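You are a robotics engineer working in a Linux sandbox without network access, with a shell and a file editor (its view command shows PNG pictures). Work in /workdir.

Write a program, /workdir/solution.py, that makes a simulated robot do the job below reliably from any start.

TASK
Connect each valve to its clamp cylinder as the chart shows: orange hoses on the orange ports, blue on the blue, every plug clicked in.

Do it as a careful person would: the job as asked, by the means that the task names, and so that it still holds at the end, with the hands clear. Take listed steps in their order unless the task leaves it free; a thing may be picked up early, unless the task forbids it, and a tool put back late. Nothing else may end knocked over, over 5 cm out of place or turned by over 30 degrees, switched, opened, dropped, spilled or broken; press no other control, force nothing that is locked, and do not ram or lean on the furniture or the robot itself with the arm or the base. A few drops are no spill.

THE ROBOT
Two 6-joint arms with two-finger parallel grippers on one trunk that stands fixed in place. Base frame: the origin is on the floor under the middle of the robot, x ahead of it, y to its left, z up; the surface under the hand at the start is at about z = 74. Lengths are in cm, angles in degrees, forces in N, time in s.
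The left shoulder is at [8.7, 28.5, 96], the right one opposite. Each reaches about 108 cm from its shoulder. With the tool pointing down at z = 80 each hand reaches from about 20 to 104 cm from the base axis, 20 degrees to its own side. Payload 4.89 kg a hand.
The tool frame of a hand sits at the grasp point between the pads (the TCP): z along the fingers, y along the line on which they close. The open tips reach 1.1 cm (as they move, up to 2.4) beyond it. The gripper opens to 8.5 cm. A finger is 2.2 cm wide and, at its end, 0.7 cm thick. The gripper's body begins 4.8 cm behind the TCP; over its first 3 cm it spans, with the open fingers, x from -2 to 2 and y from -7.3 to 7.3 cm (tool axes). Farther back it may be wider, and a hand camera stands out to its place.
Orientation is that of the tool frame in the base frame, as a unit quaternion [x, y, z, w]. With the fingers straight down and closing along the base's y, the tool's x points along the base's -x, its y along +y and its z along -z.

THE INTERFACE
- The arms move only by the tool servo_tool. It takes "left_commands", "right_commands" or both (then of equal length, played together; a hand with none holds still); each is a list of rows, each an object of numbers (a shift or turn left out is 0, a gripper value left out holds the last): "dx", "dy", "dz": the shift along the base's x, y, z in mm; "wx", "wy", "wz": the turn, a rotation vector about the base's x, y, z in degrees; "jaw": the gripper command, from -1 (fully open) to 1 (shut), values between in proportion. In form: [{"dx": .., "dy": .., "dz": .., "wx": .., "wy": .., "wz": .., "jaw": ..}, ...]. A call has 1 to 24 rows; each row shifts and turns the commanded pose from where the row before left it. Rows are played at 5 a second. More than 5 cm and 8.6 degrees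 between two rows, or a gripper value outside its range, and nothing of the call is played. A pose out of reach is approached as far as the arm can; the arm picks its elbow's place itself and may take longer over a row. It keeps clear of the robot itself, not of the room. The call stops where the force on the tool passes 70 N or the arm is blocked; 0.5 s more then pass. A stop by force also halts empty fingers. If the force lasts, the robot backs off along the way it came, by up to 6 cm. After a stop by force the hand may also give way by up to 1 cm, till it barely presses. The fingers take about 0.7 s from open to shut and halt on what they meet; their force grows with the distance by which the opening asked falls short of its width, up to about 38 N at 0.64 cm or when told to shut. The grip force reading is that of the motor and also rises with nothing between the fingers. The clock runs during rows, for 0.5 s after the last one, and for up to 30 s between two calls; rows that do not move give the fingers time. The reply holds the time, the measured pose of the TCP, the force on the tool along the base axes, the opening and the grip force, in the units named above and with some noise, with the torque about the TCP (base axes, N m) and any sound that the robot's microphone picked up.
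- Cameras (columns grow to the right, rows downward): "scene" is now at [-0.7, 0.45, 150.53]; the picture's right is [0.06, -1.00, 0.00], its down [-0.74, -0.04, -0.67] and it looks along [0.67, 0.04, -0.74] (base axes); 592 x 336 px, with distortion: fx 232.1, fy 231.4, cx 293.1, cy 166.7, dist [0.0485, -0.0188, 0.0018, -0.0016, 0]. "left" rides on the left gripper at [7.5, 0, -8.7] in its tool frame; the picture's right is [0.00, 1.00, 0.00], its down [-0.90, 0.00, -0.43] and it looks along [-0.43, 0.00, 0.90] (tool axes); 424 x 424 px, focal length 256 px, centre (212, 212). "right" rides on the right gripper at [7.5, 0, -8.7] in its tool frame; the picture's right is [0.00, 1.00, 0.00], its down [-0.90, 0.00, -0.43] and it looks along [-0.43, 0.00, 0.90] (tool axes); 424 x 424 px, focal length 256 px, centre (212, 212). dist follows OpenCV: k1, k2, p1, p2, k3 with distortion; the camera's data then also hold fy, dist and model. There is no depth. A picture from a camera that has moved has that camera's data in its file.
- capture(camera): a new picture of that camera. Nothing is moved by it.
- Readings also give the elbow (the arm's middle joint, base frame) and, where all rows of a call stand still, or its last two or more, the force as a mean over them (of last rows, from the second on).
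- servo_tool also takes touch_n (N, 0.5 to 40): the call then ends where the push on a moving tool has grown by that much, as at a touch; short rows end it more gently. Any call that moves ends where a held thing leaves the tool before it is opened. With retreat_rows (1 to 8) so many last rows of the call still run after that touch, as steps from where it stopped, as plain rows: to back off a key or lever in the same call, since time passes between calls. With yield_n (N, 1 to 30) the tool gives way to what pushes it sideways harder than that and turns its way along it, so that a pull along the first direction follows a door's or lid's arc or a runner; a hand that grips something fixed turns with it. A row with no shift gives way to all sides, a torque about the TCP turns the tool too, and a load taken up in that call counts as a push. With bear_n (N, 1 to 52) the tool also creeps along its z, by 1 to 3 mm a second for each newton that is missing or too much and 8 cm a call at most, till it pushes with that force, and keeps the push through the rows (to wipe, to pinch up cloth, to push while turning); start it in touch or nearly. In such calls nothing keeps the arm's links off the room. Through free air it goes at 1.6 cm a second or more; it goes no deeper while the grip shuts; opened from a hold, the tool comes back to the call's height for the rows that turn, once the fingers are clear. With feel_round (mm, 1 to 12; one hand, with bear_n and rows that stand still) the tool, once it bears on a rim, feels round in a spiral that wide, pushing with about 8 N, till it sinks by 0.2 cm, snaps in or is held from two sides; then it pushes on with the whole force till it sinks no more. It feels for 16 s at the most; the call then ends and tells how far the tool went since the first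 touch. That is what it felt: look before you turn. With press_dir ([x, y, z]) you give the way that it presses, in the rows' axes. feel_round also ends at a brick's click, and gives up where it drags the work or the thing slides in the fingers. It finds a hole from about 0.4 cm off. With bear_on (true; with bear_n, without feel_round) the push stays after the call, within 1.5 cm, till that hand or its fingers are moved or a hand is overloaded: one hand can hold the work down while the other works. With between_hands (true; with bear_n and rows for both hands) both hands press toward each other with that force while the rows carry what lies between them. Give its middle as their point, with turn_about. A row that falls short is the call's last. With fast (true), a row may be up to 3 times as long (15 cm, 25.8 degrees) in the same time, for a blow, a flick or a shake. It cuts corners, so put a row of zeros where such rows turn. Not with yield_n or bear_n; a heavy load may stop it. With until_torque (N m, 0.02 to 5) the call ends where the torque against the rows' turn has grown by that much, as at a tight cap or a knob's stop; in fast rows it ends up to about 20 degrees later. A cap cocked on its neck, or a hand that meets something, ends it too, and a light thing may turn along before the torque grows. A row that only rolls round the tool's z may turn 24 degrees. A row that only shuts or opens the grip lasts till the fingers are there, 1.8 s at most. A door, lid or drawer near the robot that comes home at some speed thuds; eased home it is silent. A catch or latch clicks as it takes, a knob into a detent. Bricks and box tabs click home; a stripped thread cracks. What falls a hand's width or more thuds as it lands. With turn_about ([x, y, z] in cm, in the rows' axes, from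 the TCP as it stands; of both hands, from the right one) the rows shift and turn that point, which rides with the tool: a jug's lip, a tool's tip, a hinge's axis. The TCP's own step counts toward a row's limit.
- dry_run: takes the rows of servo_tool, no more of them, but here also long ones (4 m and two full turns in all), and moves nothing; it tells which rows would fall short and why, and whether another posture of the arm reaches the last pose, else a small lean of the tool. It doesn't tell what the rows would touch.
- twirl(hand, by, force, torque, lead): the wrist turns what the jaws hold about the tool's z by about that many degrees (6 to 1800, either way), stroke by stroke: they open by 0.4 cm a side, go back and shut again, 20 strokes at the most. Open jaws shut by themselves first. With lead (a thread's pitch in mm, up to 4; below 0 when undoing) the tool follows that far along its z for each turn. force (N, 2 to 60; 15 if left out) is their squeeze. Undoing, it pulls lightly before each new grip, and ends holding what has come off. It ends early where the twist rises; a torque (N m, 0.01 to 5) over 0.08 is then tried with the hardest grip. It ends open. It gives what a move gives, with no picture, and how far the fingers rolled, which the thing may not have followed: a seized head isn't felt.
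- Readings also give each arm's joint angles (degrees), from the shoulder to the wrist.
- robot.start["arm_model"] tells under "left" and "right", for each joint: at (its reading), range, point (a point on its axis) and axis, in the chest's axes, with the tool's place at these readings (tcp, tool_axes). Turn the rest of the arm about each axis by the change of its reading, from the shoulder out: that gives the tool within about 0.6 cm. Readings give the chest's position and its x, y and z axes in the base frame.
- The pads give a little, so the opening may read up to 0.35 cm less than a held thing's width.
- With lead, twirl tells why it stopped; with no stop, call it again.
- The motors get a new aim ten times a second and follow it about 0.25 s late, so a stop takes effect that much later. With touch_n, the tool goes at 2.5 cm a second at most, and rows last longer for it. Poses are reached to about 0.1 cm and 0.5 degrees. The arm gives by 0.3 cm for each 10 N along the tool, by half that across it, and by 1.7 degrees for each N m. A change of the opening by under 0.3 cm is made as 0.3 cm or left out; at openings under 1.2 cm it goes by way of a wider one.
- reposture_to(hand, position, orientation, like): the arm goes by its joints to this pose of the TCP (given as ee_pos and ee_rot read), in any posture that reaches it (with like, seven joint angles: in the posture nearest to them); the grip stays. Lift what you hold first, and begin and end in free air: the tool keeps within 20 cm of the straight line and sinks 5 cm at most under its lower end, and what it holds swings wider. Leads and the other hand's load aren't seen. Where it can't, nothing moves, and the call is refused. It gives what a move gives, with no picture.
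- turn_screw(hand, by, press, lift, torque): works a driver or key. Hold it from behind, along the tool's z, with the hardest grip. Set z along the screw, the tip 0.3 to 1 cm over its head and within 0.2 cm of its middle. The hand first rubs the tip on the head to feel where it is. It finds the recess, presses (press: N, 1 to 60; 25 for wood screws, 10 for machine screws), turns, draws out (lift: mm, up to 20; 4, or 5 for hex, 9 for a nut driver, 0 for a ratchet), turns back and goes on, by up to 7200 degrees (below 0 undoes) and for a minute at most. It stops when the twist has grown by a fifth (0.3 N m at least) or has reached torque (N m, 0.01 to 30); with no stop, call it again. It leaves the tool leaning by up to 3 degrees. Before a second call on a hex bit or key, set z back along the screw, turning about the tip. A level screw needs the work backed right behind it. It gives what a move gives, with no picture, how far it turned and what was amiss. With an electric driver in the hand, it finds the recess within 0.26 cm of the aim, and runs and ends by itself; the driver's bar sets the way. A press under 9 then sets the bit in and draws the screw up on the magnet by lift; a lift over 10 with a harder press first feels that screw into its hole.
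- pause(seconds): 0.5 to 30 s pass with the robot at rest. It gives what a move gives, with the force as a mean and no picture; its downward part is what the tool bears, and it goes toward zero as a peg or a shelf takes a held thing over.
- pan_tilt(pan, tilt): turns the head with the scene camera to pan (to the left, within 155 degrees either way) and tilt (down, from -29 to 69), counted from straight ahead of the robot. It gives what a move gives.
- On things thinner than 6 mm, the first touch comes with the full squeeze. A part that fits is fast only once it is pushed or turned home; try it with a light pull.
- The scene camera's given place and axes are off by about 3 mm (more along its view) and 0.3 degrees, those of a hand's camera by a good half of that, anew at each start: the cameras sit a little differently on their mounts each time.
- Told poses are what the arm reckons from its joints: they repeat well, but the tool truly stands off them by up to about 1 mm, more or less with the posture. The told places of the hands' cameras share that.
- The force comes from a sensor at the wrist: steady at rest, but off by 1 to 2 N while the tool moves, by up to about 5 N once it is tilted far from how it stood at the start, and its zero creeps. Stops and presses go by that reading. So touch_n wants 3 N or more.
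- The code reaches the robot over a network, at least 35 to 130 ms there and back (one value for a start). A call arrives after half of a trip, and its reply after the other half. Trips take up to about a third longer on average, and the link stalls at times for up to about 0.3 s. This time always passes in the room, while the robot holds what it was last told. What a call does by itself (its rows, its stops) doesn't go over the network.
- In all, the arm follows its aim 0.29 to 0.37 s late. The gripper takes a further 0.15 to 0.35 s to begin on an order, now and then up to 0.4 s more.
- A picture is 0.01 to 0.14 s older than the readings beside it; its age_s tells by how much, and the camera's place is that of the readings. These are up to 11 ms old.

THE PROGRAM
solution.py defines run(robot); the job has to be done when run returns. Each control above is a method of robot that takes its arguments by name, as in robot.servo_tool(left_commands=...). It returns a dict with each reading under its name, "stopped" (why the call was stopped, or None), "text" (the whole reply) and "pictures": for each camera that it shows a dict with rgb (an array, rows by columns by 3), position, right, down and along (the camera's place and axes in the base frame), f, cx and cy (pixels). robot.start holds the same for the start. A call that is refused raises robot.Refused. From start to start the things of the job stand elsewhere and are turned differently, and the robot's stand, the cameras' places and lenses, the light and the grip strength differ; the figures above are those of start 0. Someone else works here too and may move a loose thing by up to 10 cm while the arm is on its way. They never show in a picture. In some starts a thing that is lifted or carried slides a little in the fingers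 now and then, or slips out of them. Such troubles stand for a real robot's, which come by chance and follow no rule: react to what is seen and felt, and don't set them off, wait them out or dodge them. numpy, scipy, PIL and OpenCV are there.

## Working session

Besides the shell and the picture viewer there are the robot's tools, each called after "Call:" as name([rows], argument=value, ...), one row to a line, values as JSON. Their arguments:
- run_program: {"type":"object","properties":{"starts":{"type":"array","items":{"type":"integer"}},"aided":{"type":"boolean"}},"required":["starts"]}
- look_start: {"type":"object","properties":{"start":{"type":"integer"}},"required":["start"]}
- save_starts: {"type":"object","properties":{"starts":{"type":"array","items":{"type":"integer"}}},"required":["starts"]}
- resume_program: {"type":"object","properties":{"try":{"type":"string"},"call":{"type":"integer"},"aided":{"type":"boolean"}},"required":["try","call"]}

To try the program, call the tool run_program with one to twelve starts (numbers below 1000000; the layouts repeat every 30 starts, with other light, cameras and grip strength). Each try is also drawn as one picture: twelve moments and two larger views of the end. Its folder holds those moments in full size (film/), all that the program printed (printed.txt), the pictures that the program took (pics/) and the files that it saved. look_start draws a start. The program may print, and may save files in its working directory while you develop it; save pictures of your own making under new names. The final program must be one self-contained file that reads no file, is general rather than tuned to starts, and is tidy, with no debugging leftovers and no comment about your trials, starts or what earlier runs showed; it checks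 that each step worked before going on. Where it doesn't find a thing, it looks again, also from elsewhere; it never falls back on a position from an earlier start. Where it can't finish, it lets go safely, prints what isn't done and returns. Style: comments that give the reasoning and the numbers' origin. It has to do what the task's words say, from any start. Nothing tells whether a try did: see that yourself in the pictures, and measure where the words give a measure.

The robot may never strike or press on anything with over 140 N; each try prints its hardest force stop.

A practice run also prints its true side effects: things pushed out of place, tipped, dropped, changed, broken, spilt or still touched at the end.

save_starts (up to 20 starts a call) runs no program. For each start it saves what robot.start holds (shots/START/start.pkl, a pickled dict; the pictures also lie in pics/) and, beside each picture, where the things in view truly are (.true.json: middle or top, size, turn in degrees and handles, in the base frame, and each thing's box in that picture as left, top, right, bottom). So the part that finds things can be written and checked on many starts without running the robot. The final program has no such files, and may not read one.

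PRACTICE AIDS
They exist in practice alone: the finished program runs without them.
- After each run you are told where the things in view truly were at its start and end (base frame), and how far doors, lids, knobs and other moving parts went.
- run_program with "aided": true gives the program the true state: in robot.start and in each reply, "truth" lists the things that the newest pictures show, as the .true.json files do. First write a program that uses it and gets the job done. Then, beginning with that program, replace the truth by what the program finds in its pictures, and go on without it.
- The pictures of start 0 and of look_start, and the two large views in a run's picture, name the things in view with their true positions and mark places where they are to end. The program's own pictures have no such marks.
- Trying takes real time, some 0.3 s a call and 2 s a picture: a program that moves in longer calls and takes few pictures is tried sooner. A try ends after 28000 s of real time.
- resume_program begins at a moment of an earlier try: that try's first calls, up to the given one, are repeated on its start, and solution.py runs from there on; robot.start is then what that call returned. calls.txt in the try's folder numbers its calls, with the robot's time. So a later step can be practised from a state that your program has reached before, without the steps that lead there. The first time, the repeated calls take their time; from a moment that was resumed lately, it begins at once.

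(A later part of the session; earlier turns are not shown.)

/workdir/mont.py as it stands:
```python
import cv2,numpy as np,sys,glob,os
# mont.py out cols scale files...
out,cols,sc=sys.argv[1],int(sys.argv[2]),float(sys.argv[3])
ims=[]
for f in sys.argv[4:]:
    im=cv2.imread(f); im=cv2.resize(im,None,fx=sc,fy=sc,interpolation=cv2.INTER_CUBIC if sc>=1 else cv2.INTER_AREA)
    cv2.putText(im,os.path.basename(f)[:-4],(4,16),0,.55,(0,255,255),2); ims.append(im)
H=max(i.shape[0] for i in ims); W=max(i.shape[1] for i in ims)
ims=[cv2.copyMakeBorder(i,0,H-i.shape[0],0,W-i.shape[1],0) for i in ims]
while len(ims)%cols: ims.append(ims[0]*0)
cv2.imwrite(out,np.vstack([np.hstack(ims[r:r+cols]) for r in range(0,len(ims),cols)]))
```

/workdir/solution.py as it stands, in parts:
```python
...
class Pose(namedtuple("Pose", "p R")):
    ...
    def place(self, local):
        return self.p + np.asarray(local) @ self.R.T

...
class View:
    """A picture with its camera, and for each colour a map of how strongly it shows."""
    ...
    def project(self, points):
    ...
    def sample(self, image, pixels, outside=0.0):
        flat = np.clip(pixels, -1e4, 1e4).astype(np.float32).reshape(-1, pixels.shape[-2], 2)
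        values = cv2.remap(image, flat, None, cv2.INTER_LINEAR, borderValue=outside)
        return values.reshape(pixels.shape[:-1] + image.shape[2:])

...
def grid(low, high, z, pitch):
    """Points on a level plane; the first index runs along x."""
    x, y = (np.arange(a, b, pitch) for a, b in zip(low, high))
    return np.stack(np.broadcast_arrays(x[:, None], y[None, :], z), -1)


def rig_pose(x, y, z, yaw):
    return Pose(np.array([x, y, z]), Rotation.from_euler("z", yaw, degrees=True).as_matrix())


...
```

Call:
run_program(starts=[29,7,16,12,27,9,8,6,3,15,25,10])

```text
start 29: the program ran to its end; ended at 32 s after 17 calls; force stops 0; side effects: none; picture: runs/013_start29/film.png
truly, at the start (base frame, cm): orange air hose middle [65.3, -29.5, 74.4]; orange hose plug middle [56.0, -22.9, 74.8], turned 42.0 degrees; orange hose plug middle [60.9, -18.9, 74.8], turned 35.0 degrees; blue air hose middle [54.3, 34.1, 74.4]; blue hose plug middle [49.3, 24.0, 74.8], turned 165.0 degrees; blue hose plug middle [53.7, 22.9, 74.8], turned 165.0 degrees; orange air hose middle [65.1, 41.3, 74.4]; orange hose plug middle [61.5, 30.6, 74.8], turned 173.0 degrees; orange hose plug middle [66.1, 30.1, 74.8], turned 173.0 degrees; blue air hose middle [68.0, -8.7, 78.6]; blue hose plug middle [70.0, -19.7, 75.0], turned 21.0 degrees; blue hose plug middle [77.7, -14.7, 75.2], turned 37.0 degrees; orange air hose middle [84.1, -30.2, 74.4]; orange hose plug middle [77.7, -21.0, 74.8], turned 23.0 degrees; orange hose plug middle [81.9, -19.2, 74.8], turned 23.0 degrees; blue air hose middle [84.1, 40.5, 74.4]
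truly, at the end (base frame, cm): orange air hose middle [65.3, -29.5, 74.4]; orange hose plug middle [56.0, -22.9, 74.8], turned 42.0 degrees; orange hose plug middle [60.9, -18.9, 74.8], turned 35.0 degrees; blue air hose middle [54.3, 34.1, 74.4]; blue hose plug middle [49.3, 24.0, 74.8], turned 165.0 degrees; blue hose plug middle [53.7, 22.9, 74.8], turned 165.0 degrees; orange air hose middle [65.1, 41.3, 74.4]; orange hose plug middle [61.5, 30.6, 74.8], turned 173.0 degrees; orange hose plug middle [66.1, 30.1, 74.8], turned 173.0 degrees; blue air hose middle [68.0, -8.7, 78.6]; blue hose plug middle [70.0, -19.7, 75.0], turned 21.0 degrees; blue hose plug middle [77.7, -14.7, 75.2], turned 37.0 degrees; orange air hose middle [84.1, -30.2, 74.4]; orange hose plug middle [77.7, -21.0, 74.8], turned 23.0 degrees; orange hose plug middle [81.9, -19.2, 74.8], turned 23.0 degrees; blue air hose middle [84.1, 40.5, 74.4]
[84.25  4.75 79.  ]
46.725539375852875
45.4817725154404
43.704743703418885
[-0.01  0.    0.04] [25.1, 32.6, 0.0, 94.1, 186.1, 112.3, 12.3]
48.05179556440244
[ 0.01  0.02 -0.01] [22.9, 28.4, 0.0, 89.8, 136.6, 97.9, 21.7]
50.652177580451564
[-0.05  0.03  0.03] [20.8, 38.4, 0.0, 104.4, 178.8, 102.5, 16.7]
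45.4817725154404
[0.05 0.03 0.07] [11.8, 40.9, 0.0, 66.2, 116.1, 72.1, -61.8]
34.06129020670935
[ 0.01  0.08 -0.05] [12.7, 60.7, 0.0, 52.1, 126.0, 54.2, -68.1]

start 7: the program ran to its end; ended at 31 s after 17 calls; force stops 0; side effects: none; picture: runs/013_start7/film.png
truly, at the start (base frame, cm): orange air hose middle [61.8, -34.3, 74.4]; orange hose plug middle [61.8, -23.1, 74.8], turned -12.0 degrees; orange hose plug middle [66.3, -24.0, 74.8], turned -12.0 degrees; blue air hose middle [49.0, 21.8, 74.4]; blue hose plug middle [51.9, 10.9, 74.8], turned -154.0 degrees; blue hose plug middle [56.0, 12.9, 74.8], turned -154.0 degrees; orange air hose middle [68.5, 30.1, 74.4]; orange hose plug middle [61.5, 21.3, 74.8], turned 153.0 degrees; orange hose plug middle [65.6, 19.3, 74.8], turned 153.0 degrees; blue air hose middle [76.6, -36.7, 74.4]; blue hose plug middle [72.0, -26.4, 74.8], turned 12.0 degrees; blue hose plug middle [76.5, -25.4, 74.8], turned 12.0 degrees; orange air hose middle [85.9, -38.5, 74.4]; orange hose plug middle [81.0, -28.4, 74.8], turned 15.0 degrees; orange hose plug middle [84.6, -27.5, 74.8], turned 19.0 degrees; blue air hose middle [81.5, 30.6, 74.4]
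truly, at the end (base frame, cm): orange air hose middle [61.8, -34.3, 74.4]; orange hose plug middle [61.8, -23.1, 74.8], turned -12.0 degrees; orange hose plug middle [66.3, -24.0, 74.8], turned -12.0 degrees; blue air hose middle [49.0, 21.8, 74.4]; blue hose plug middle [51.9, 10.9, 74.8], turned -154.0 degrees; blue hose plug middle [56.0, 12.9, 74.8], turned -154.0 degrees; orange air hose middle [68.5, 30.1, 74.4]; orange hose plug middle [61.5, 21.3, 74.8], turned 153.0 degrees; orange hose plug middle [65.6, 19.3, 74.8], turned 153.0 degrees; blue hose plug middle [72.0, -26.4, 74.8], turned 12.0 degrees; blue hose plug middle [76.5, -25.4, 74.8], turned 12.0 degrees; orange hose plug middle [84.6, -27.5, 74.8], turned 19.0 degrees; blue air hose middle [81.5, 30.6, 74.4]; blue hose plug middle [79.1, 19.6, 74.8], turned 180.0 degrees; blue hose plug middle [83.7, 19.6, 74.8], turned 179.0 degrees; orange air hose middle [91.8, 39.9, 74.4]
[90.  -0.5 79. ]
45.76412421029474
45.87807721820576
42.200718432085644
[-0.   -0.02 -0.05] [27.0, 41.5, 0.0, 78.4, 178.8, 113.6, 13.8]
46.34526665756498
[-0.01  0.   -0.06] [24.9, 38.1, 0.0, 73.6, 129.7, 98.3, 23.8]
55.87243433213946
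[-0.02  0.03  0.04] [23.2, 45.4, 0.0, 89.8, 170.8, 103.8, 18.9]
41.68202755116487
[0.03 0.02 0.04] [7.3, 46.1, 0.0, 56.7, 110.7, 71.6, -66.2]
24.21837358279886
[-0.04  0.03  0.02] [8.5, 66.7, 0.0, 38.9, 115.6, 53.5, -73.2]

start 16: the program ran to its end; ended at 33 s after 17 calls; force stops 0; side effects: none; picture: runs/013_start16/film.png
truly, at the start (base frame, cm): orange air hose middle [57.8, -27.2, 74.4]; orange hose plug middle [55.5, -16.3, 74.8], turned 0.0 degrees; orange hose plug middle [60.1, -16.2, 74.8], turned 0.0 degrees; blue air hose middle [64.4, 33.2, 74.4]; blue hose plug middle [63.6, 22.0, 74.8], turned -172.0 degrees; blue hose plug middle [68.2, 22.6, 74.8], turned -172.0 degrees; orange air hose middle [78.7, 31.4, 74.4]; orange hose plug middle [73.3, 21.6, 74.8], turned 164.0 degrees; orange hose plug middle [77.7, 20.2, 74.8], turned 162.0 degrees; blue air hose middle [75.8, -39.0, 74.7]; blue hose plug middle [71.5, -29.0, 75.0], turned -151.0 degrees; blue hose plug middle [75.3, -28.3, 74.8], turned 177.0 degrees; orange air hose middle [83.1, -31.7, 74.4]; orange hose plug middle [82.0, -20.5, 74.8], turned -6.0 degrees; orange hose plug middle [86.5, -20.9, 74.8], turned -6.0 degrees; blue air hose middle [80.9, 36.4, 74.7]
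truly, at the end (base frame, cm): orange air hose middle [57.8, -27.2, 74.4]; orange hose plug middle [55.5, -16.3, 74.8], turned 0.0 degrees; orange hose plug middle [60.1, -16.2, 74.8], turned 0.0 degrees; blue air hose middle [64.4, 33.2, 74.4]; blue hose plug middle [63.6, 22.0, 74.8], turned -172.0 degrees; blue hose plug middle [68.2, 22.6, 74.8], turned -172.0 degrees; orange air hose middle [78.7, 31.4, 74.4]; orange hose plug middle [73.3, 21.6, 74.8], turned 164.0 degrees; orange hose plug middle [77.7, 20.2, 74.8], turned 162.0 degrees; orange air hose middle [83.1, -31.7, 74.4]; orange hose plug middle [82.0, -20.5, 74.8], turned -6.0 degrees; orange hose plug middle [86.5, -20.9, 74.8], turned -6.0 degrees; blue air hose middle [80.9, 36.4, 74.7]; blue hose plug middle [81.5, 25.1, 74.8], turned -164.0 degrees; blue hose plug middle [86.8, 26.7, 74.8], turned -161.0 degrees; orange air hose middle [91.3, 37.9, 74.4]
[89.25  0.25 79.  ]
45.87703158342268
45.819848824109314
42.41632489559389
[ 0.02 -0.01  0.02] [26.7, 40.1, 0.0, 80.6, 179.8, 113.2, 13.3]
46.59519471564259
[-0.03 -0.02 -0.01] [24.7, 36.6, 0.0, 76.0, 130.9, 98.3, 23.3]
56.078464245864936
[-0.01  0.07  0.03] [22.9, 44.4, 0.0, 91.9, 172.1, 103.8, 18.4]
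43.12361519363432
[0.1  0.11 0.04] [7.9, 45.5, 0.0, 57.7, 111.3, 71.7, -65.6]
26.238718565498182
[0.02 0.1  0.02] [9.0, 65.9, 0.0, 40.7, 117.1, 53.5, -72.6]

start 12: the program ran to its end; ended at 31 s after 17 calls; force stops 0; side effects: none; picture: runs/013_start12/film.png
truly, at the start (base frame, cm): orange air hose middle [51.9, -42.1, 74.4]; orange hose plug middle [46.8, -32.0, 74.8], turned 15.0 degrees; orange hose plug middle [51.2, -30.8, 74.8], turned 15.0 degrees; blue air hose middle [38.1, 16.1, 74.4]; blue hose plug middle [36.2, 5.0, 74.8], turned -178.0 degrees; blue hose plug middle [40.8, 5.2, 74.8], turned -178.0 degrees; orange air hose middle [64.1, 19.2, 74.9]; orange hose plug middle [56.1, 11.7, 74.8], turned 144.0 degrees; orange hose plug middle [58.0, 9.9, 74.8], turned 136.0 degrees; blue air hose middle [59.8, -47.5, 74.8]; blue hose plug middle [57.0, -37.2, 75.0], turned -157.0 degrees; blue hose plug middle [59.7, -36.7, 74.8], turned 173.0 degrees; orange air hose middle [69.5, -44.0, 74.4]; orange hose plug middle [70.4, -32.7, 74.8], turned -16.0 degrees; orange hose plug middle [74.4, -34.0, 74.8], turned -13.0 degrees; blue air hose middle [67.0, 22.5, 74.4]
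truly, at the end (base frame, cm): orange air hose middle [51.9, -42.1, 74.4]; orange hose plug middle [46.8, -32.0, 74.8], turned 15.0 degrees; orange hose plug middle [51.2, -30.8, 74.8], turned 15.0 degrees; blue air hose middle [38.1, 16.1, 74.4]; blue hose plug middle [36.2, 5.0, 74.8], turned -178.0 degrees; blue hose plug middle [40.8, 5.2, 74.8], turned -178.0 degrees; orange air hose middle [64.1, 19.2, 74.9]; orange hose plug middle [56.1, 11.7, 74.8], turned 144.0 degrees; orange hose plug middle [58.0, 9.9, 74.8], turned 136.0 degrees; blue air hose middle [59.8, -47.5, 74.8]; blue hose plug middle [57.0, -37.2, 75.0], turned -157.0 degrees; blue hose plug middle [59.7, -36.7, 74.8], turned 173.0 degrees; orange air hose middle [69.5, -44.0, 74.4]; orange hose plug middle [70.4, -32.7, 74.8], turned -16.0 degrees; orange hose plug middle [74.4, -34.0, 74.8], turned -13.0 degrees; blue air hose middle [67.0, 22.5, 74.4]
[ 74.75 -10.    79.  ]
45.16132118895419
48.590087918448305
33.27086207815468
[-0.06  0.   -0.05] [41.5, 35.8, 0.0, 88.0, 178.5, 125.6, 22.4]
34.20838555579506
[-0.09 -0.02 -0.02] [38.2, 31.3, 0.0, 84.3, 131.6, 102.0, 36.6]
47.86085497935082
[-0.08  0.02 -0.03] [37.8, 40.0, 0.0, 99.9, 171.3, 112.2, 31.3]
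48.590087918448305
[0.04 0.06 0.05] [0.3, 22.9, 0.0, 94.4, 122.9, 70.8, -73.5]
32.38008565932506
[-0.03  0.07  0.04] [2.6, 42.2, 0.0, 86.7, 135.0, 52.6, -80.1]

start 27: the program ran to its end; ended at 33 s after 17 calls; force stops 0; side effects: none; picture: runs/013_start27/film.png
truly, at the start (base frame, cm): orange air hose middle [39.4, -13.3, 74.4]; orange hose plug middle [36.8, -2.4, 74.8], turned 2.0 degrees; orange hose plug middle [41.4, -2.3, 74.8], turned 2.0 degrees; blue air hose middle [43.4, 40.5, 74.4]; blue hose plug middle [41.4, 29.5, 74.8], turned -178.0 degrees; blue hose plug middle [46.0, 29.6, 74.8], turned -178.0 degrees; orange air hose middle [59.6, 41.9, 74.4]; orange hose plug middle [58.5, 30.7, 74.8], turned -174.0 degrees; orange hose plug middle [63.0, 31.2, 74.8], turned -174.0 degrees; blue air hose middle [64.7, -26.3, 74.4]; blue hose plug middle [57.4, -17.7, 74.8], turned 28.0 degrees; blue hose plug middle [61.5, -15.5, 74.8], turned 28.0 degrees; orange air hose middle [71.2, -21.2, 74.8]; orange hose plug middle [66.9, -10.6, 74.8], turned 12.0 degrees; orange hose plug middle [71.5, -10.1, 74.8], turned 12.0 degrees; blue air hose middle [67.6, 45.7, 74.7]
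truly, at the end (base frame, cm): orange air hose middle [39.4, -13.3, 74.4]; orange hose plug middle [36.8, -2.4, 74.8], turned 2.0 degrees; orange hose plug middle [41.4, -2.3, 74.8], turned 2.0 degrees; blue air hose middle [43.4, 40.5, 74.4]; blue hose plug middle [41.4, 29.5, 74.8], turned -178.0 degrees; blue hose plug middle [46.0, 29.6, 74.8], turned -178.0 degrees; orange air hose middle [59.6, 41.9, 74.4]; orange hose plug middle [58.5, 30.7, 74.8], turned -174.0 degrees; orange hose plug middle [63.0, 31.2, 74.8], turned -174.0 degrees; blue air hose middle [64.7, -26.3, 74.4]; blue hose plug middle [57.4, -17.7, 74.8], turned 28.0 degrees; blue hose plug middle [61.5, -15.5, 74.8], turned 28.0 degrees; orange air hose middle [71.2, -21.2, 74.8]; orange hose plug middle [66.9, -10.6, 74.8], turned 12.0 degrees; orange hose plug middle [71.5, -10.1, 74.8], turned 12.0 degrees; blue air hose middle [67.6, 45.7, 74.7]
[75.5 10.5 79. ]
48.599302116434174
45.0969825936819
42.1315916588583
[-0.04  0.   -0.1 ] [23.3, 21.4, 0.0, 113.0, 194.4, 110.5, 11.3]
41.667318863733726
[-0.04 -0.02 -0.03] [20.8, 15.8, 0.0, 108.5, 143.1, 97.0, 19.8]
32.51717783772527
[-0.05  0.03 -0.01] [18.1, 30.2, 0.0, 122.7, 189.6, 100.9, 14.5]
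45.0969825936819
[0.08 0.1  0.03] [18.0, 33.7, 0.0, 79.0, 124.0, 73.3, -55.2]
35.542590681064326
[0.03 0.12 0.05] [18.3, 53.6, 0.0, 67.5, 138.3, 55.6, -61.3]

start 9: the program ran to its end; ended at 31 s after 17 calls; force stops 0; side effects: none; picture: runs/013_start9/film.png
truly, at the start (base frame, cm): orange air hose middle [40.8, -14.1, 74.4]; orange hose plug middle [45.3, -3.8, 74.8], turned -35.0 degrees; orange hose plug middle [49.0, -6.5, 74.8], turned -35.0 degrees; blue air hose middle [57.8, 45.0, 74.4]; blue hose plug middle [50.7, 36.3, 74.8], turned 152.0 degrees; blue hose plug middle [54.7, 34.2, 74.8], turned 152.0 degrees; orange air hose middle [68.2, 43.0, 74.4]; orange hose plug middle [63.3, 32.8, 74.8], turned 166.0 degrees; orange hose plug middle [67.8, 31.7, 74.8], turned 166.0 degrees; blue air hose middle [58.9, -24.3, 74.4]; blue hose plug middle [57.3, -13.2, 74.8], turned -3.0 degrees; blue hose plug middle [61.9, -13.4, 74.8], turned -3.0 degrees; orange air hose middle [61.0, -26.4, 74.8]; orange hose plug middle [64.1, -15.8, 75.0], turned 171.0 degrees; orange hose plug middle [66.5, -17.5, 74.8], turned 140.0 degrees; blue air hose middle [76.4, 49.1, 74.4]
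truly, at the end (base frame, cm): orange air hose middle [40.8, -14.1, 74.4]; orange hose plug middle [45.3, -3.8, 74.8], turned -35.0 degrees; orange hose plug middle [49.0, -6.5, 74.8], turned -35.0 degrees; blue air hose middle [57.8, 45.0, 74.4]; blue hose plug middle [50.7, 36.3, 74.8], turned 152.0 degrees; blue hose plug middle [54.7, 34.2, 74.8], turned 152.0 degrees; orange air hose middle [68.2, 43.0, 74.4]; orange hose plug middle [63.3, 32.8, 74.8], turned 166.0 degrees; orange hose plug middle [67.8, 31.7, 74.8], turned 166.0 degrees; blue air hose middle [58.9, -24.3, 74.4]; blue hose plug middle [57.3, -13.2, 74.8], turned -3.0 degrees; blue hose plug middle [61.9, -13.4, 74.8], turned -3.0 degrees; orange air hose middle [61.0, -26.4, 74.8]; orange hose plug middle [64.1, -15.8, 75.0], turned 171.0 degrees; orange hose plug middle [66.5, -17.5, 74.8], turned 140.0 degrees; blue air hose middle [76.4, 49.1, 74.4]
[80. 10. 79.]
47.97296243203695
45.06467137815251
46.06120310887481
[-0.04 -0.01  0.02] [21.9, 25.5, 0.0, 106.1, 191.8, 109.2, 10.6]
48.28917257959107
[-0.03  0.02  0.03] [19.6, 20.5, 0.0, 101.6, 141.1, 96.4, 18.7]
39.411027716717626
[-0.07 -0.01  0.01] [17.2, 33.3, 0.0, 115.6, 185.4, 100.5, 13.6]
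45.06467137815251
[0.09 0.03 0.08] [16.6, 38.7, 0.0, 70.3, 119.6, 73.2, -56.8]
35.160461194568036
[0.01 0.03 0.07] [16.9, 58.4, 0.0, 57.4, 132.2, 55.3, -62.9]

start 8: the program ran to its end; ended at 31 s after 17 calls; force stops 0; side effects: none; picture: runs/013_start8/film.png
truly, at the start (base frame, cm): orange air hose middle [51.0, -43.3, 74.4]; orange hose plug middle [45.5, -33.4, 74.8], turned 17.0 degrees; orange hose plug middle [49.9, -32.1, 74.8], turned 17.0 degrees; blue air hose middle [59.2, 27.1, 74.7]; blue hose plug middle [51.9, 18.6, 74.8], turned 151.0 degrees; blue hose plug middle [55.5, 16.6, 74.9], turned 148.0 degrees; orange air hose middle [62.4, 24.0, 76.2]; orange hose plug middle [62.9, 13.2, 74.8], turned -164.0 degrees; orange hose plug middle [66.8, 14.0, 75.0], turned 115.0 degrees; blue air hose middle [64.7, -43.7, 74.6]; blue hose plug middle [61.6, -32.8, 74.8], turned 6.0 degrees; blue hose plug middle [64.3, -32.9, 74.9], turned 16.0 degrees; orange air hose middle [70.2, -42.1, 74.7]; orange hose plug middle [71.0, -31.3, 74.8], turned -17.0 degrees; orange hose plug middle [74.1, -31.5, 74.8], turned -10.0 degrees; blue air hose middle [72.6, 21.3, 74.4]
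truly, at the end (base frame, cm): orange air hose middle [51.0, -43.3, 74.4]; orange hose plug middle [45.5, -33.4, 74.8], turned 17.0 degrees; orange hose plug middle [49.9, -32.1, 74.8], turned 17.0 degrees; blue air hose middle [59.2, 27.1, 74.7]; blue hose plug middle [51.9, 18.6, 74.8], turned 151.0 degrees; blue hose plug middle [55.5, 16.6, 74.9], turned 148.0 degrees; orange air hose middle [62.4, 24.0, 76.2]; orange hose plug middle [62.9, 13.2, 74.8], turned -164.0 degrees; orange hose plug middle [66.8, 14.0, 75.0], turned 115.0 degrees; blue air hose middle [64.7, -43.7, 74.6]; blue hose plug middle [61.6, -32.8, 74.8], turned 6.0 degrees; blue hose plug middle [64.3, -32.9, 74.9], turned 16.0 degrees; orange air hose middle [70.2, -42.1, 74.7]; orange hose plug middle [71.0, -31.3, 74.8], turned -17.0 degrees; orange hose plug middle [74.1, -31.5, 74.8], turned -10.0 degrees; blue air hose middle [72.6, 21.3, 74.4]
[80.25 -9.75 79.  ]
45.081542341314645
47.902563761687816
35.122635428400635
[-0.02  0.   -0.11] [38.2, 40.0, 0.0, 80.7, 176.4, 123.1, 20.3]
36.89520138825052
[-0.04  0.09 -0.1 ] [35.3, 35.9, 0.0, 76.9, 129.3, 101.5, 33.6]
49.53313705764447
[-0.01  0.03 -0.03] [34.6, 43.5, 0.0, 93.0, 169.1, 110.4, 28.3]
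47.902563761687816
[0.02 0.07 0.02] [0.6, 29.5, 0.0, 84.3, 119.6, 70.9, -73.3]
32.38029723607114
[ 0.01  0.07 -0.05] [2.5, 48.5, 0.0, 74.5, 128.8, 52.4, -80.7]

start 6: the program ran to its end; ended at 31 s after 17 calls; force stops 0; side effects: none; picture: runs/013_start6/film.png
truly, at the start (base frame, cm): orange air hose middle [53.5, -32.0, 74.4]; orange hose plug middle [48.1, -22.1, 74.8], turned 16.0 degrees; orange hose plug middle [52.5, -20.8, 74.8], turned 17.0 degrees; blue air hose middle [54.4, 25.1, 74.6]; blue hose plug middle [46.9, 16.7, 74.8], turned 152.0 degrees; blue hose plug middle [51.0, 14.5, 74.8], turned 152.0 degrees; orange air hose middle [59.8, 32.1, 74.4]; orange hose plug middle [54.3, 22.4, 74.8], turned 162.0 degrees; orange hose plug middle [58.7, 21.0, 74.8], turned 162.0 degrees; blue air hose middle [64.2, -34.0, 74.4]; blue hose plug middle [64.1, -22.8, 74.8], turned -11.0 degrees; blue hose plug middle [68.6, -23.7, 74.8], turned -11.0 degrees; orange air hose middle [73.9, -31.0, 74.4]; orange hose plug middle [73.0, -19.8, 74.8], turned -8.0 degrees; orange hose plug middle [77.6, -20.4, 74.8], turned -7.0 degrees; blue air hose middle [70.1, 32.0, 74.4]
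truly, at the end (base frame, cm): orange air hose middle [53.5, -32.0, 74.4]; orange hose plug middle [48.1, -22.1, 74.8], turned 16.0 degrees; orange hose plug middle [52.5, -20.8, 74.8], turned 17.0 degrees; blue air hose middle [54.4, 25.1, 74.6]; blue hose plug middle [46.9, 16.7, 74.8], turned 152.0 degrees; blue hose plug middle [51.0, 14.5, 74.8], turned 152.0 degrees; orange air hose middle [59.8, 32.1, 74.4]; orange hose plug middle [54.3, 22.4, 74.8], turned 162.0 degrees; orange hose plug middle [58.7, 21.0, 74.8], turned 162.0 degrees; blue air hose middle [64.2, -34.0, 74.4]; blue hose plug middle [64.1, -22.8, 74.8], turned -11.0 degrees; blue hose plug middle [68.6, -23.7, 74.8], turned -11.0 degrees; orange air hose middle [73.9, -31.0, 74.4]; orange hose plug middle [73.0, -19.8, 74.8], turned -8.0 degrees; orange hose plug middle [77.6, -20.4, 74.8], turned -7.0 degrees; blue air hose middle [70.1, 32.0, 74.4]
[80.   -0.25 79.  ]
46.22571555642267
46.3001302328895
39.63752739765638
[-0.01 -0.01 -0.04] [31.2, 32.3, 0.0, 94.6, 185.0, 117.2, 15.7]
42.748176048614425
[-0.05  0.01 -0.01] [28.5, 27.8, 0.0, 90.4, 135.7, 99.4, 27.2]
49.69371236096012
[-0.07  0.02 -0.  ] [27.1, 37.9, 0.0, 105.4, 178.0, 106.1, 22.0]
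46.3001302328895
[0.07 0.09 0.06] [8.5, 33.0, 0.0, 79.4, 120.6, 71.7, -65.2]
33.44296128416686
[-0.    0.09 -0.02] [9.8, 52.3, 0.0, 68.5, 131.8, 53.8, -71.4]

start 3: the program ran to its end; ended at 33 s after 17 calls; force stops 0; side effects: none; picture: runs/013_start3/film.png
truly, at the start (base frame, cm): orange air hose middle [50.4, -38.2, 74.4]; orange hose plug middle [46.5, -27.6, 74.8], turned 9.0 degrees; orange hose plug middle [51.0, -26.9, 74.8], turned 9.0 degrees; blue air hose middle [41.0, 21.2, 74.4]; blue hose plug middle [41.1, 10.0, 74.8], turned -168.0 degrees; blue hose plug middle [45.6, 11.0, 74.8], turned -168.0 degrees; orange air hose middle [56.5, 26.8, 74.7]; orange hose plug middle [55.1, 16.2, 75.0], turned -15.0 degrees; orange hose plug middle [58.2, 16.1, 74.8], turned 16.0 degrees; blue air hose middle [60.2, -42.7, 74.4]; blue hose plug middle [59.1, -31.5, 74.8], turned -6.0 degrees; blue hose plug middle [63.7, -32.0, 74.8], turned -6.0 degrees; orange air hose middle [70.9, -39.0, 74.4]; orange hose plug middle [67.6, -28.2, 74.8], turned 5.0 degrees; orange hose plug middle [72.2, -27.8, 74.8], turned 5.0 degrees; blue air hose middle [68.5, 25.8, 74.4]
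truly, at the end (base frame, cm): orange air hose middle [50.4, -38.2, 74.4]; orange hose plug middle [46.5, -27.6, 74.8], turned 9.0 degrees; orange hose plug middle [51.0, -26.9, 74.8], turned 9.0 degrees; blue air hose middle [41.0, 21.2, 74.4]; blue hose plug middle [41.1, 10.0, 74.8], turned -168.0 degrees; blue hose plug middle [45.6, 11.0, 74.8], turned -168.0 degrees; orange air hose middle [56.5, 26.8, 74.7]; orange hose plug middle [55.1, 16.2, 75.0], turned -15.0 degrees; orange hose plug middle [58.2, 16.1, 74.8], turned 16.0 degrees; blue air hose middle [60.2, -42.7, 74.4]; blue hose plug middle [59.1, -31.5, 74.8], turned -6.0 degrees; blue hose plug middle [63.7, -32.0, 74.8], turned -6.0 degrees; orange air hose middle [70.9, -39.0, 74.4]; orange hose plug middle [67.6, -28.2, 74.8], turned 5.0 degrees; orange hose plug middle [72.2, -27.8, 74.8], turned 5.0 degrees; blue air hose middle [68.5, 25.8, 74.4]
[74.5 -5.  79. ]
45.7960090217087
47.574197867993135
35.40525449659883
[-0.07  0.04  0.01] [38.0, 31.5, 0.0, 95.6, 183.0, 122.9, 20.3]
37.037933478851336
[-0.07  0.03 -0.01] [34.8, 26.7, 0.0, 91.8, 135.0, 101.3, 33.3]
48.13230520824054
[-0.03  0.04  0.05] [33.9, 36.7, 0.0, 106.9, 176.5, 110.0, 28.0]
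47.574197867993135
[0.08 0.14 0.  ] [5.0, 24.4, 0.0, 92.6, 124.1, 71.1, -69.0]
32.90854712145467
[0.02 0.12 0.04] [6.7, 44.0, 0.0, 84.1, 137.0, 53.1, -75.2]

start 15: the program ran to its end; ended at 32 s after 17 calls; force stops 0; side effects: none; picture: runs/013_start15/film.png
truly, at the start (base frame, cm): orange air hose middle [55.5, -38.2, 74.4]; orange hose plug middle [48.3, -29.6, 74.8], turned 26.0 degrees; orange hose plug middle [52.4, -27.2, 74.8], turned 28.0 degrees; blue air hose middle [32.5, 17.5, 74.4]; blue hose plug middle [36.5, 7.0, 74.8], turned -147.0 degrees; blue hose plug middle [40.4, 9.5, 74.8], turned -147.0 degrees; orange air hose middle [56.2, 30.7, 74.4]; orange hose plug middle [56.7, 19.5, 74.8], turned -166.0 degrees; orange hose plug middle [61.2, 20.6, 74.8], turned -166.0 degrees; blue air hose middle [59.8, -40.9, 75.1]; blue hose plug middle [60.8, -30.1, 74.8], turned 180.0 degrees; blue hose plug middle [64.8, -31.5, 74.9], turned 147.0 degrees; orange air hose middle [70.5, -35.6, 74.4]; orange hose plug middle [67.8, -24.6, 74.8], turned 2.0 degrees; orange hose plug middle [72.4, -24.5, 74.8], turned 3.0 degrees; blue air hose middle [67.7, 32.7, 74.4]
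truly, at the end (base frame, cm): orange air hose middle [55.5, -38.2, 74.4]; orange hose plug middle [48.3, -29.6, 74.8], turned 26.0 degrees; orange hose plug middle [52.4, -27.2, 74.8], turned 28.0 degrees; blue air hose middle [32.5, 17.5, 74.4]; blue hose plug middle [36.5, 7.0, 74.8], turned -147.0 degrees; blue hose plug middle [40.4, 9.5, 74.8], turned -147.0 degrees; orange air hose middle [56.2, 30.7, 74.4]; orange hose plug middle [56.7, 19.5, 74.8], turned -166.0 degrees; orange hose plug middle [61.2, 20.6, 74.8], turned -166.0 degrees; blue air hose middle [59.8, -40.9, 75.1]; blue hose plug middle [60.8, -30.1, 74.8], turned 180.0 degrees; blue hose plug middle [64.8, -31.5, 74.9], turned 147.0 degrees; orange air hose middle [70.5, -35.6, 74.4]; orange hose plug middle [67.8, -24.6, 74.8], turned 2.0 degrees; orange hose plug middle [72.4, -24.5, 74.8], turned 3.0 degrees; blue air hose middle [67.7, 32.7, 74.4]
[74.25 -5.   79.  ]
45.80495771111538
47.59753114159389
35.3191323317069
[-0.04 -0.01  0.08] [38.3, 31.3, 0.0, 95.6, 182.5, 123.4, 20.5]
36.913558908728305
[-0.01  0.01 -0.01] [35.0, 26.5, 0.0, 92.0, 135.1, 101.6, 33.4]
47.85011771753673
[-0.08 -0.01  0.05] [34.2, 36.6, 0.0, 107.2, 176.6, 110.4, 28.2]
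47.59753114159389
[-0.    0.08  0.  ] [5.1, 24.1, 0.0, 93.0, 124.1, 71.5, -68.6]
32.913060649557586
[0.01 0.11 0.03] [6.7, 43.8, 0.0, 84.7, 137.5, 53.0, -75.4]

start 25: the program ran to its end; ended at 32 s after 17 calls; force stops 0; side effects: none; picture: runs/013_start25/film.png
truly, at the start (base frame, cm): orange air hose middle [50.9, -39.0, 74.8]; orange hose plug middle [49.8, -28.3, 75.0], turned -168.0 degrees; orange hose plug middle [54.3, -28.8, 74.8], turned 156.0 degrees; blue air hose middle [47.9, 29.0, 74.4]; blue hose plug middle [49.9, 17.9, 74.8], turned -158.0 degrees; blue hose plug middle [54.1, 19.6, 74.8], turned -158.0 degrees; orange air hose middle [62.6, 31.6, 74.4]; orange hose plug middle [63.6, 20.4, 74.8], turned -163.0 degrees; orange hose plug middle [68.0, 21.7, 74.8], turned -163.0 degrees; blue air hose middle [59.3, -30.9, 74.4]; blue hose plug middle [58.2, -19.9, 74.8], turned -7.0 degrees; blue hose plug middle [62.8, -20.1, 74.8], turned -8.0 degrees; orange air hose middle [74.1, -33.0, 74.8]; orange hose plug middle [69.5, -22.8, 74.8], turned 13.0 degrees; orange hose plug middle [73.0, -21.9, 74.8], turned 17.0 degrees; blue air hose middle [73.7, 34.7, 74.4]
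truly, at the end (base frame, cm): orange air hose middle [50.9, -39.0, 74.8]; orange hose plug middle [49.8, -28.3, 75.0], turned -168.0 degrees; orange hose plug middle [54.3, -28.8, 74.8], turned 156.0 degrees; blue air hose middle [47.9, 29.0, 74.4]; blue hose plug middle [49.9, 17.9, 74.8], turned -158.0 degrees; blue hose plug middle [54.1, 19.6, 74.8], turned -158.0 degrees; orange air hose middle [62.6, 31.6, 74.4]; orange hose plug middle [63.6, 20.4, 74.8], turned -163.0 degrees; orange hose plug middle [68.0, 21.7, 74.8], turned -163.0 degrees; blue air hose middle [59.3, -30.9, 74.4]; blue hose plug middle [58.2, -19.9, 74.8], turned -7.0 degrees; blue hose plug middle [62.8, -20.1, 74.8], turned -8.0 degrees; orange air hose middle [74.1, -33.0, 74.8]; orange hose plug middle [69.5, -22.8, 74.8], turned 13.0 degrees; orange hose plug middle [73.0, -21.9, 74.8], turned 17.0 degrees; blue air hose middle [73.7, 34.7, 74.4]
[79.   -0.75 79.  ]
46.20284166051199
46.43962757172298
39.046470798768055
[0.03 0.03 0.02] [32.1, 31.8, 0.0, 95.3, 185.0, 117.8, 16.4]
41.95199361002776
[-0.    0.04 -0.03] [29.3, 27.2, 0.0, 91.2, 135.8, 99.5, 27.9]
48.88414188695579
[ 0.02  0.02 -0.  ] [27.9, 37.4, 0.0, 106.1, 178.1, 106.5, 22.7]
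46.43962757172298
[0.09 0.04 0.04] [8.3, 31.6, 0.0, 81.4, 120.9, 71.9, -65.5]
33.39326174915088
[-0.05  0.04 -0.  ] [9.5, 50.8, 0.0, 71.4, 133.2, 53.7, -71.6]

start 10: the program ran to its end; ended at 33 s after 17 calls; force stops 0; side effects: none; picture: runs/013_start10/film.png
truly, at the start (base frame, cm): orange air hose middle [50.6, -33.0, 74.4]; orange hose plug middle [43.8, -24.1, 74.8], turned 25.0 degrees; orange hose plug middle [47.9, -22.0, 74.8], turned 27.0 degrees; blue air hose middle [49.4, 25.8, 74.4]; blue hose plug middle [49.1, 14.6, 74.8], turned -170.0 degrees; blue hose plug middle [53.6, 15.4, 74.8], turned -170.0 degrees; orange air hose middle [56.2, 32.6, 74.7]; orange hose plug middle [56.9, 22.0, 75.0], turned -4.0 degrees; orange hose plug middle [60.3, 22.5, 74.8], turned 29.0 degrees; blue air hose middle [60.5, -38.9, 74.4]; blue hose plug middle [57.5, -27.9, 74.8], turned 4.0 degrees; blue hose plug middle [62.6, -27.9, 74.8], turned 2.0 degrees; orange air hose middle [69.2, -42.6, 74.4]; orange hose plug middle [67.0, -31.7, 74.8], turned -1.0 degrees; orange hose plug middle [71.6, -31.6, 74.8], turned -2.0 degrees; blue air hose middle [70.8, 27.1, 74.4]
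truly, at the end (base frame, cm): orange air hose middle [50.6, -33.0, 74.4]; orange hose plug middle [43.8, -24.1, 74.8], turned 25.0 degrees; orange hose plug middle [47.9, -22.0, 74.8], turned 27.0 degrees; blue air hose middle [49.4, 25.8, 74.4]; blue hose plug middle [49.1, 14.6, 74.8], turned -170.0 degrees; blue hose plug middle [53.6, 15.4, 74.8], turned -170.0 degrees; orange air hose middle [56.2, 32.6, 74.7]; orange hose plug middle [56.9, 22.0, 75.0], turned -4.0 degrees; orange hose plug middle [60.3, 22.5, 74.8], turned 29.0 degrees; blue air hose middle [60.5, -38.9, 74.4]; blue hose plug middle [57.5, -27.9, 74.8], turned 4.0 degrees; blue hose plug middle [62.6, -27.9, 74.8], turned 2.0 degrees; orange air hose middle [69.2, -42.6, 74.4]; orange hose plug middle [67.0, -31.7, 74.8], turned -1.0 degrees; orange hose plug middle [71.6, -31.6, 74.8], turned -2.0 degrees; blue air hose middle [70.8, 27.1, 74.4]
[74.5 -5.  79. ]
45.79437376088359
47.5739079858063
35.40492005840261
[-0.02  0.   -0.04] [38.1, 31.6, 0.0, 95.4, 182.8, 123.1, 20.1]
37.03799006159037
[-0.05  0.01 -0.02] [34.8, 26.6, 0.0, 92.0, 135.5, 101.2, 32.9]
48.1608560345866
[-0.04  0.03 -0.01] [34.0, 36.8, 0.0, 106.9, 176.7, 110.1, 28.2]
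47.5739079858063
[0.08 0.08 0.05] [5.0, 24.5, 0.0, 92.4, 123.7, 71.2, -69.1]
32.907655335297854
[-0.    0.1  -0.01] [6.7, 44.1, 0.0, 84.1, 136.9, 53.0, -75.3]
```

```bash
cd /workdir && ls runs/013_start29/pics | grep png | tr '\n' ' '; python3 mont.py v/a.png 4 1 $(ls runs/013_start29/pics/*.png | grep -v 000_ | grep -v scene) runs/013_start8/pics/00[23]_*t.png runs/013_start16/pics/003_right.png runs/013_start15/pics/00[23]_*t.png
```

```text
000_left.png 000_right.png 000_scene.png 002_left.png 003_right.png 004_scene.png 007_left.png 009_left.png 011_left.png 018_right.png 021_right.png 
```

View /workdir/v/a.png

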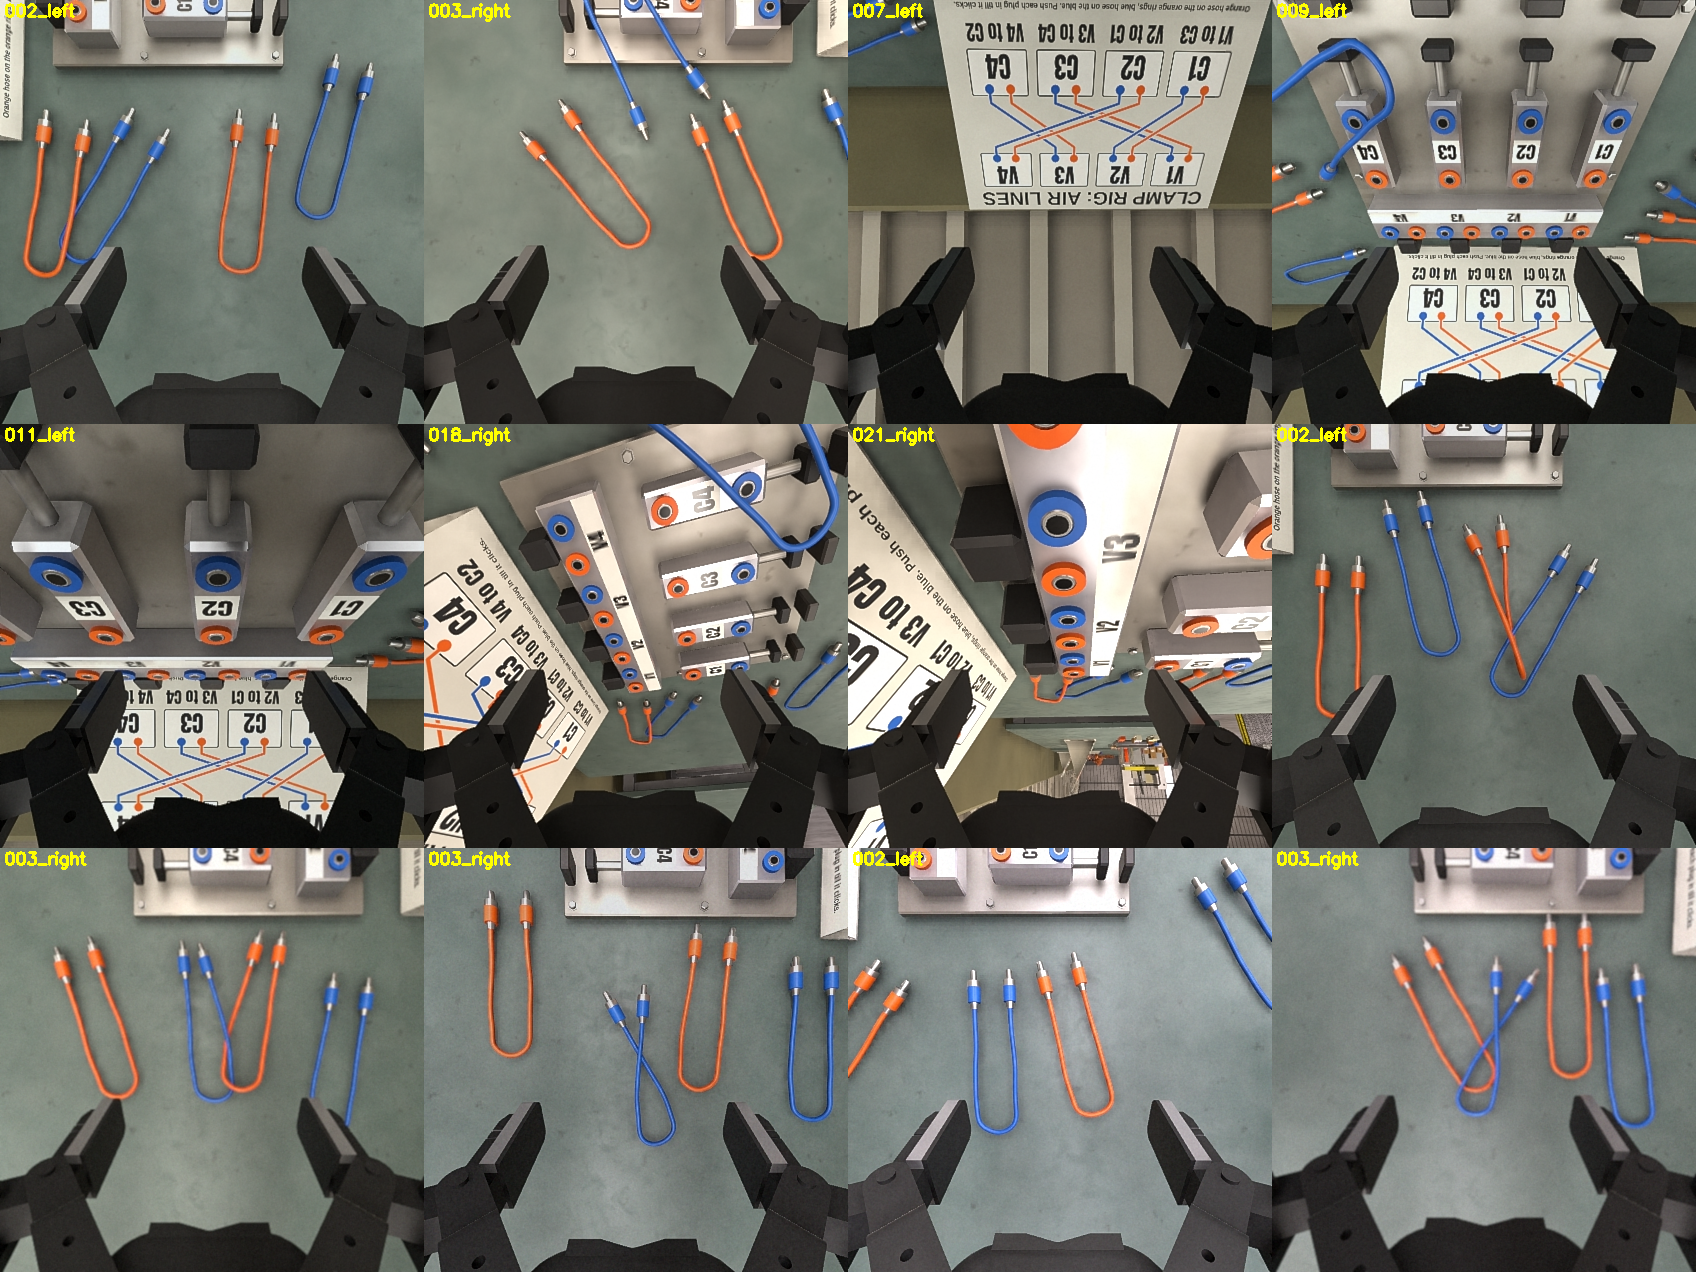

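```bash
cd /workdir && cat > off.py <<'E'
import json,glob,cv2,numpy as np,importlib,sys,os,re
np.set_printoptions(precision=2,suppress=True,linewidth=170)
def pic(f):
    d=json.load(open(f[:-4]+'.json')); d['rgb']=cv2.imread(f)[...,::-1].copy(); return d
def pics(run,cam='*'): return sorted(glob.glob(f'runs/{run}/pics/*_{cam}.png'))
def mont(ims,cols,out='v/a.png'):
    H=max(i.shape[0] for i in ims); W=max(i.shape[1] for i in ims)
    ims=[cv2.copyMakeBorder(np.ascontiguousarray(i),0,H-i.shape[0],0,W-i.shape[1],0) for i in ims]
    while len(ims)%cols: ims.append(ims[0]*0)
    cv2.imwrite(out,np.vstack([np.hstack(ims[r:r+cols]) for r in range(0,len(ims),cols)])[...,::-1])
S=[29,7,16,12,27,9,8,6,3,15,25,10]
RIG=np.round(np.load('rigs.npy')[:,:2]/5)*5
E
cat > t2.py <<'E'
from off import *
from solution import *
ims=[]
for s in S:
    f=pics(f'013_start{s}','left')[2]; v=View(pic(f)); rig=rig_pose(*RIG[s],79,0)
    g=grid((0,-30),(32,30),0,.125); up=np.array([np.sin(np.radians(28)),0,np.cos(np.radians(28))])
    P=rig.place([8.5,0,-5])+g[::-1,:,0:1]*up-g[...,1:2]*np.array([0,1,0])
    ims.append(v.sample(v.rgb,v.project(P)).astype(np.uint8))
mont(ims,3)
E
python3 t2.py; cat runs/013_start29/pics/007_left.json
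```

```text
{"position": [64.26, 4.75, 103.12], "right": [-0.0025, 1.0, 0.0047], "down": [0.0451, -0.0046, 0.999], "along": [0.999, 0.0027, -0.0451], "f": 255.5, "cx": 212.0, "cy": 212.0, "age_s": 0.037}
```

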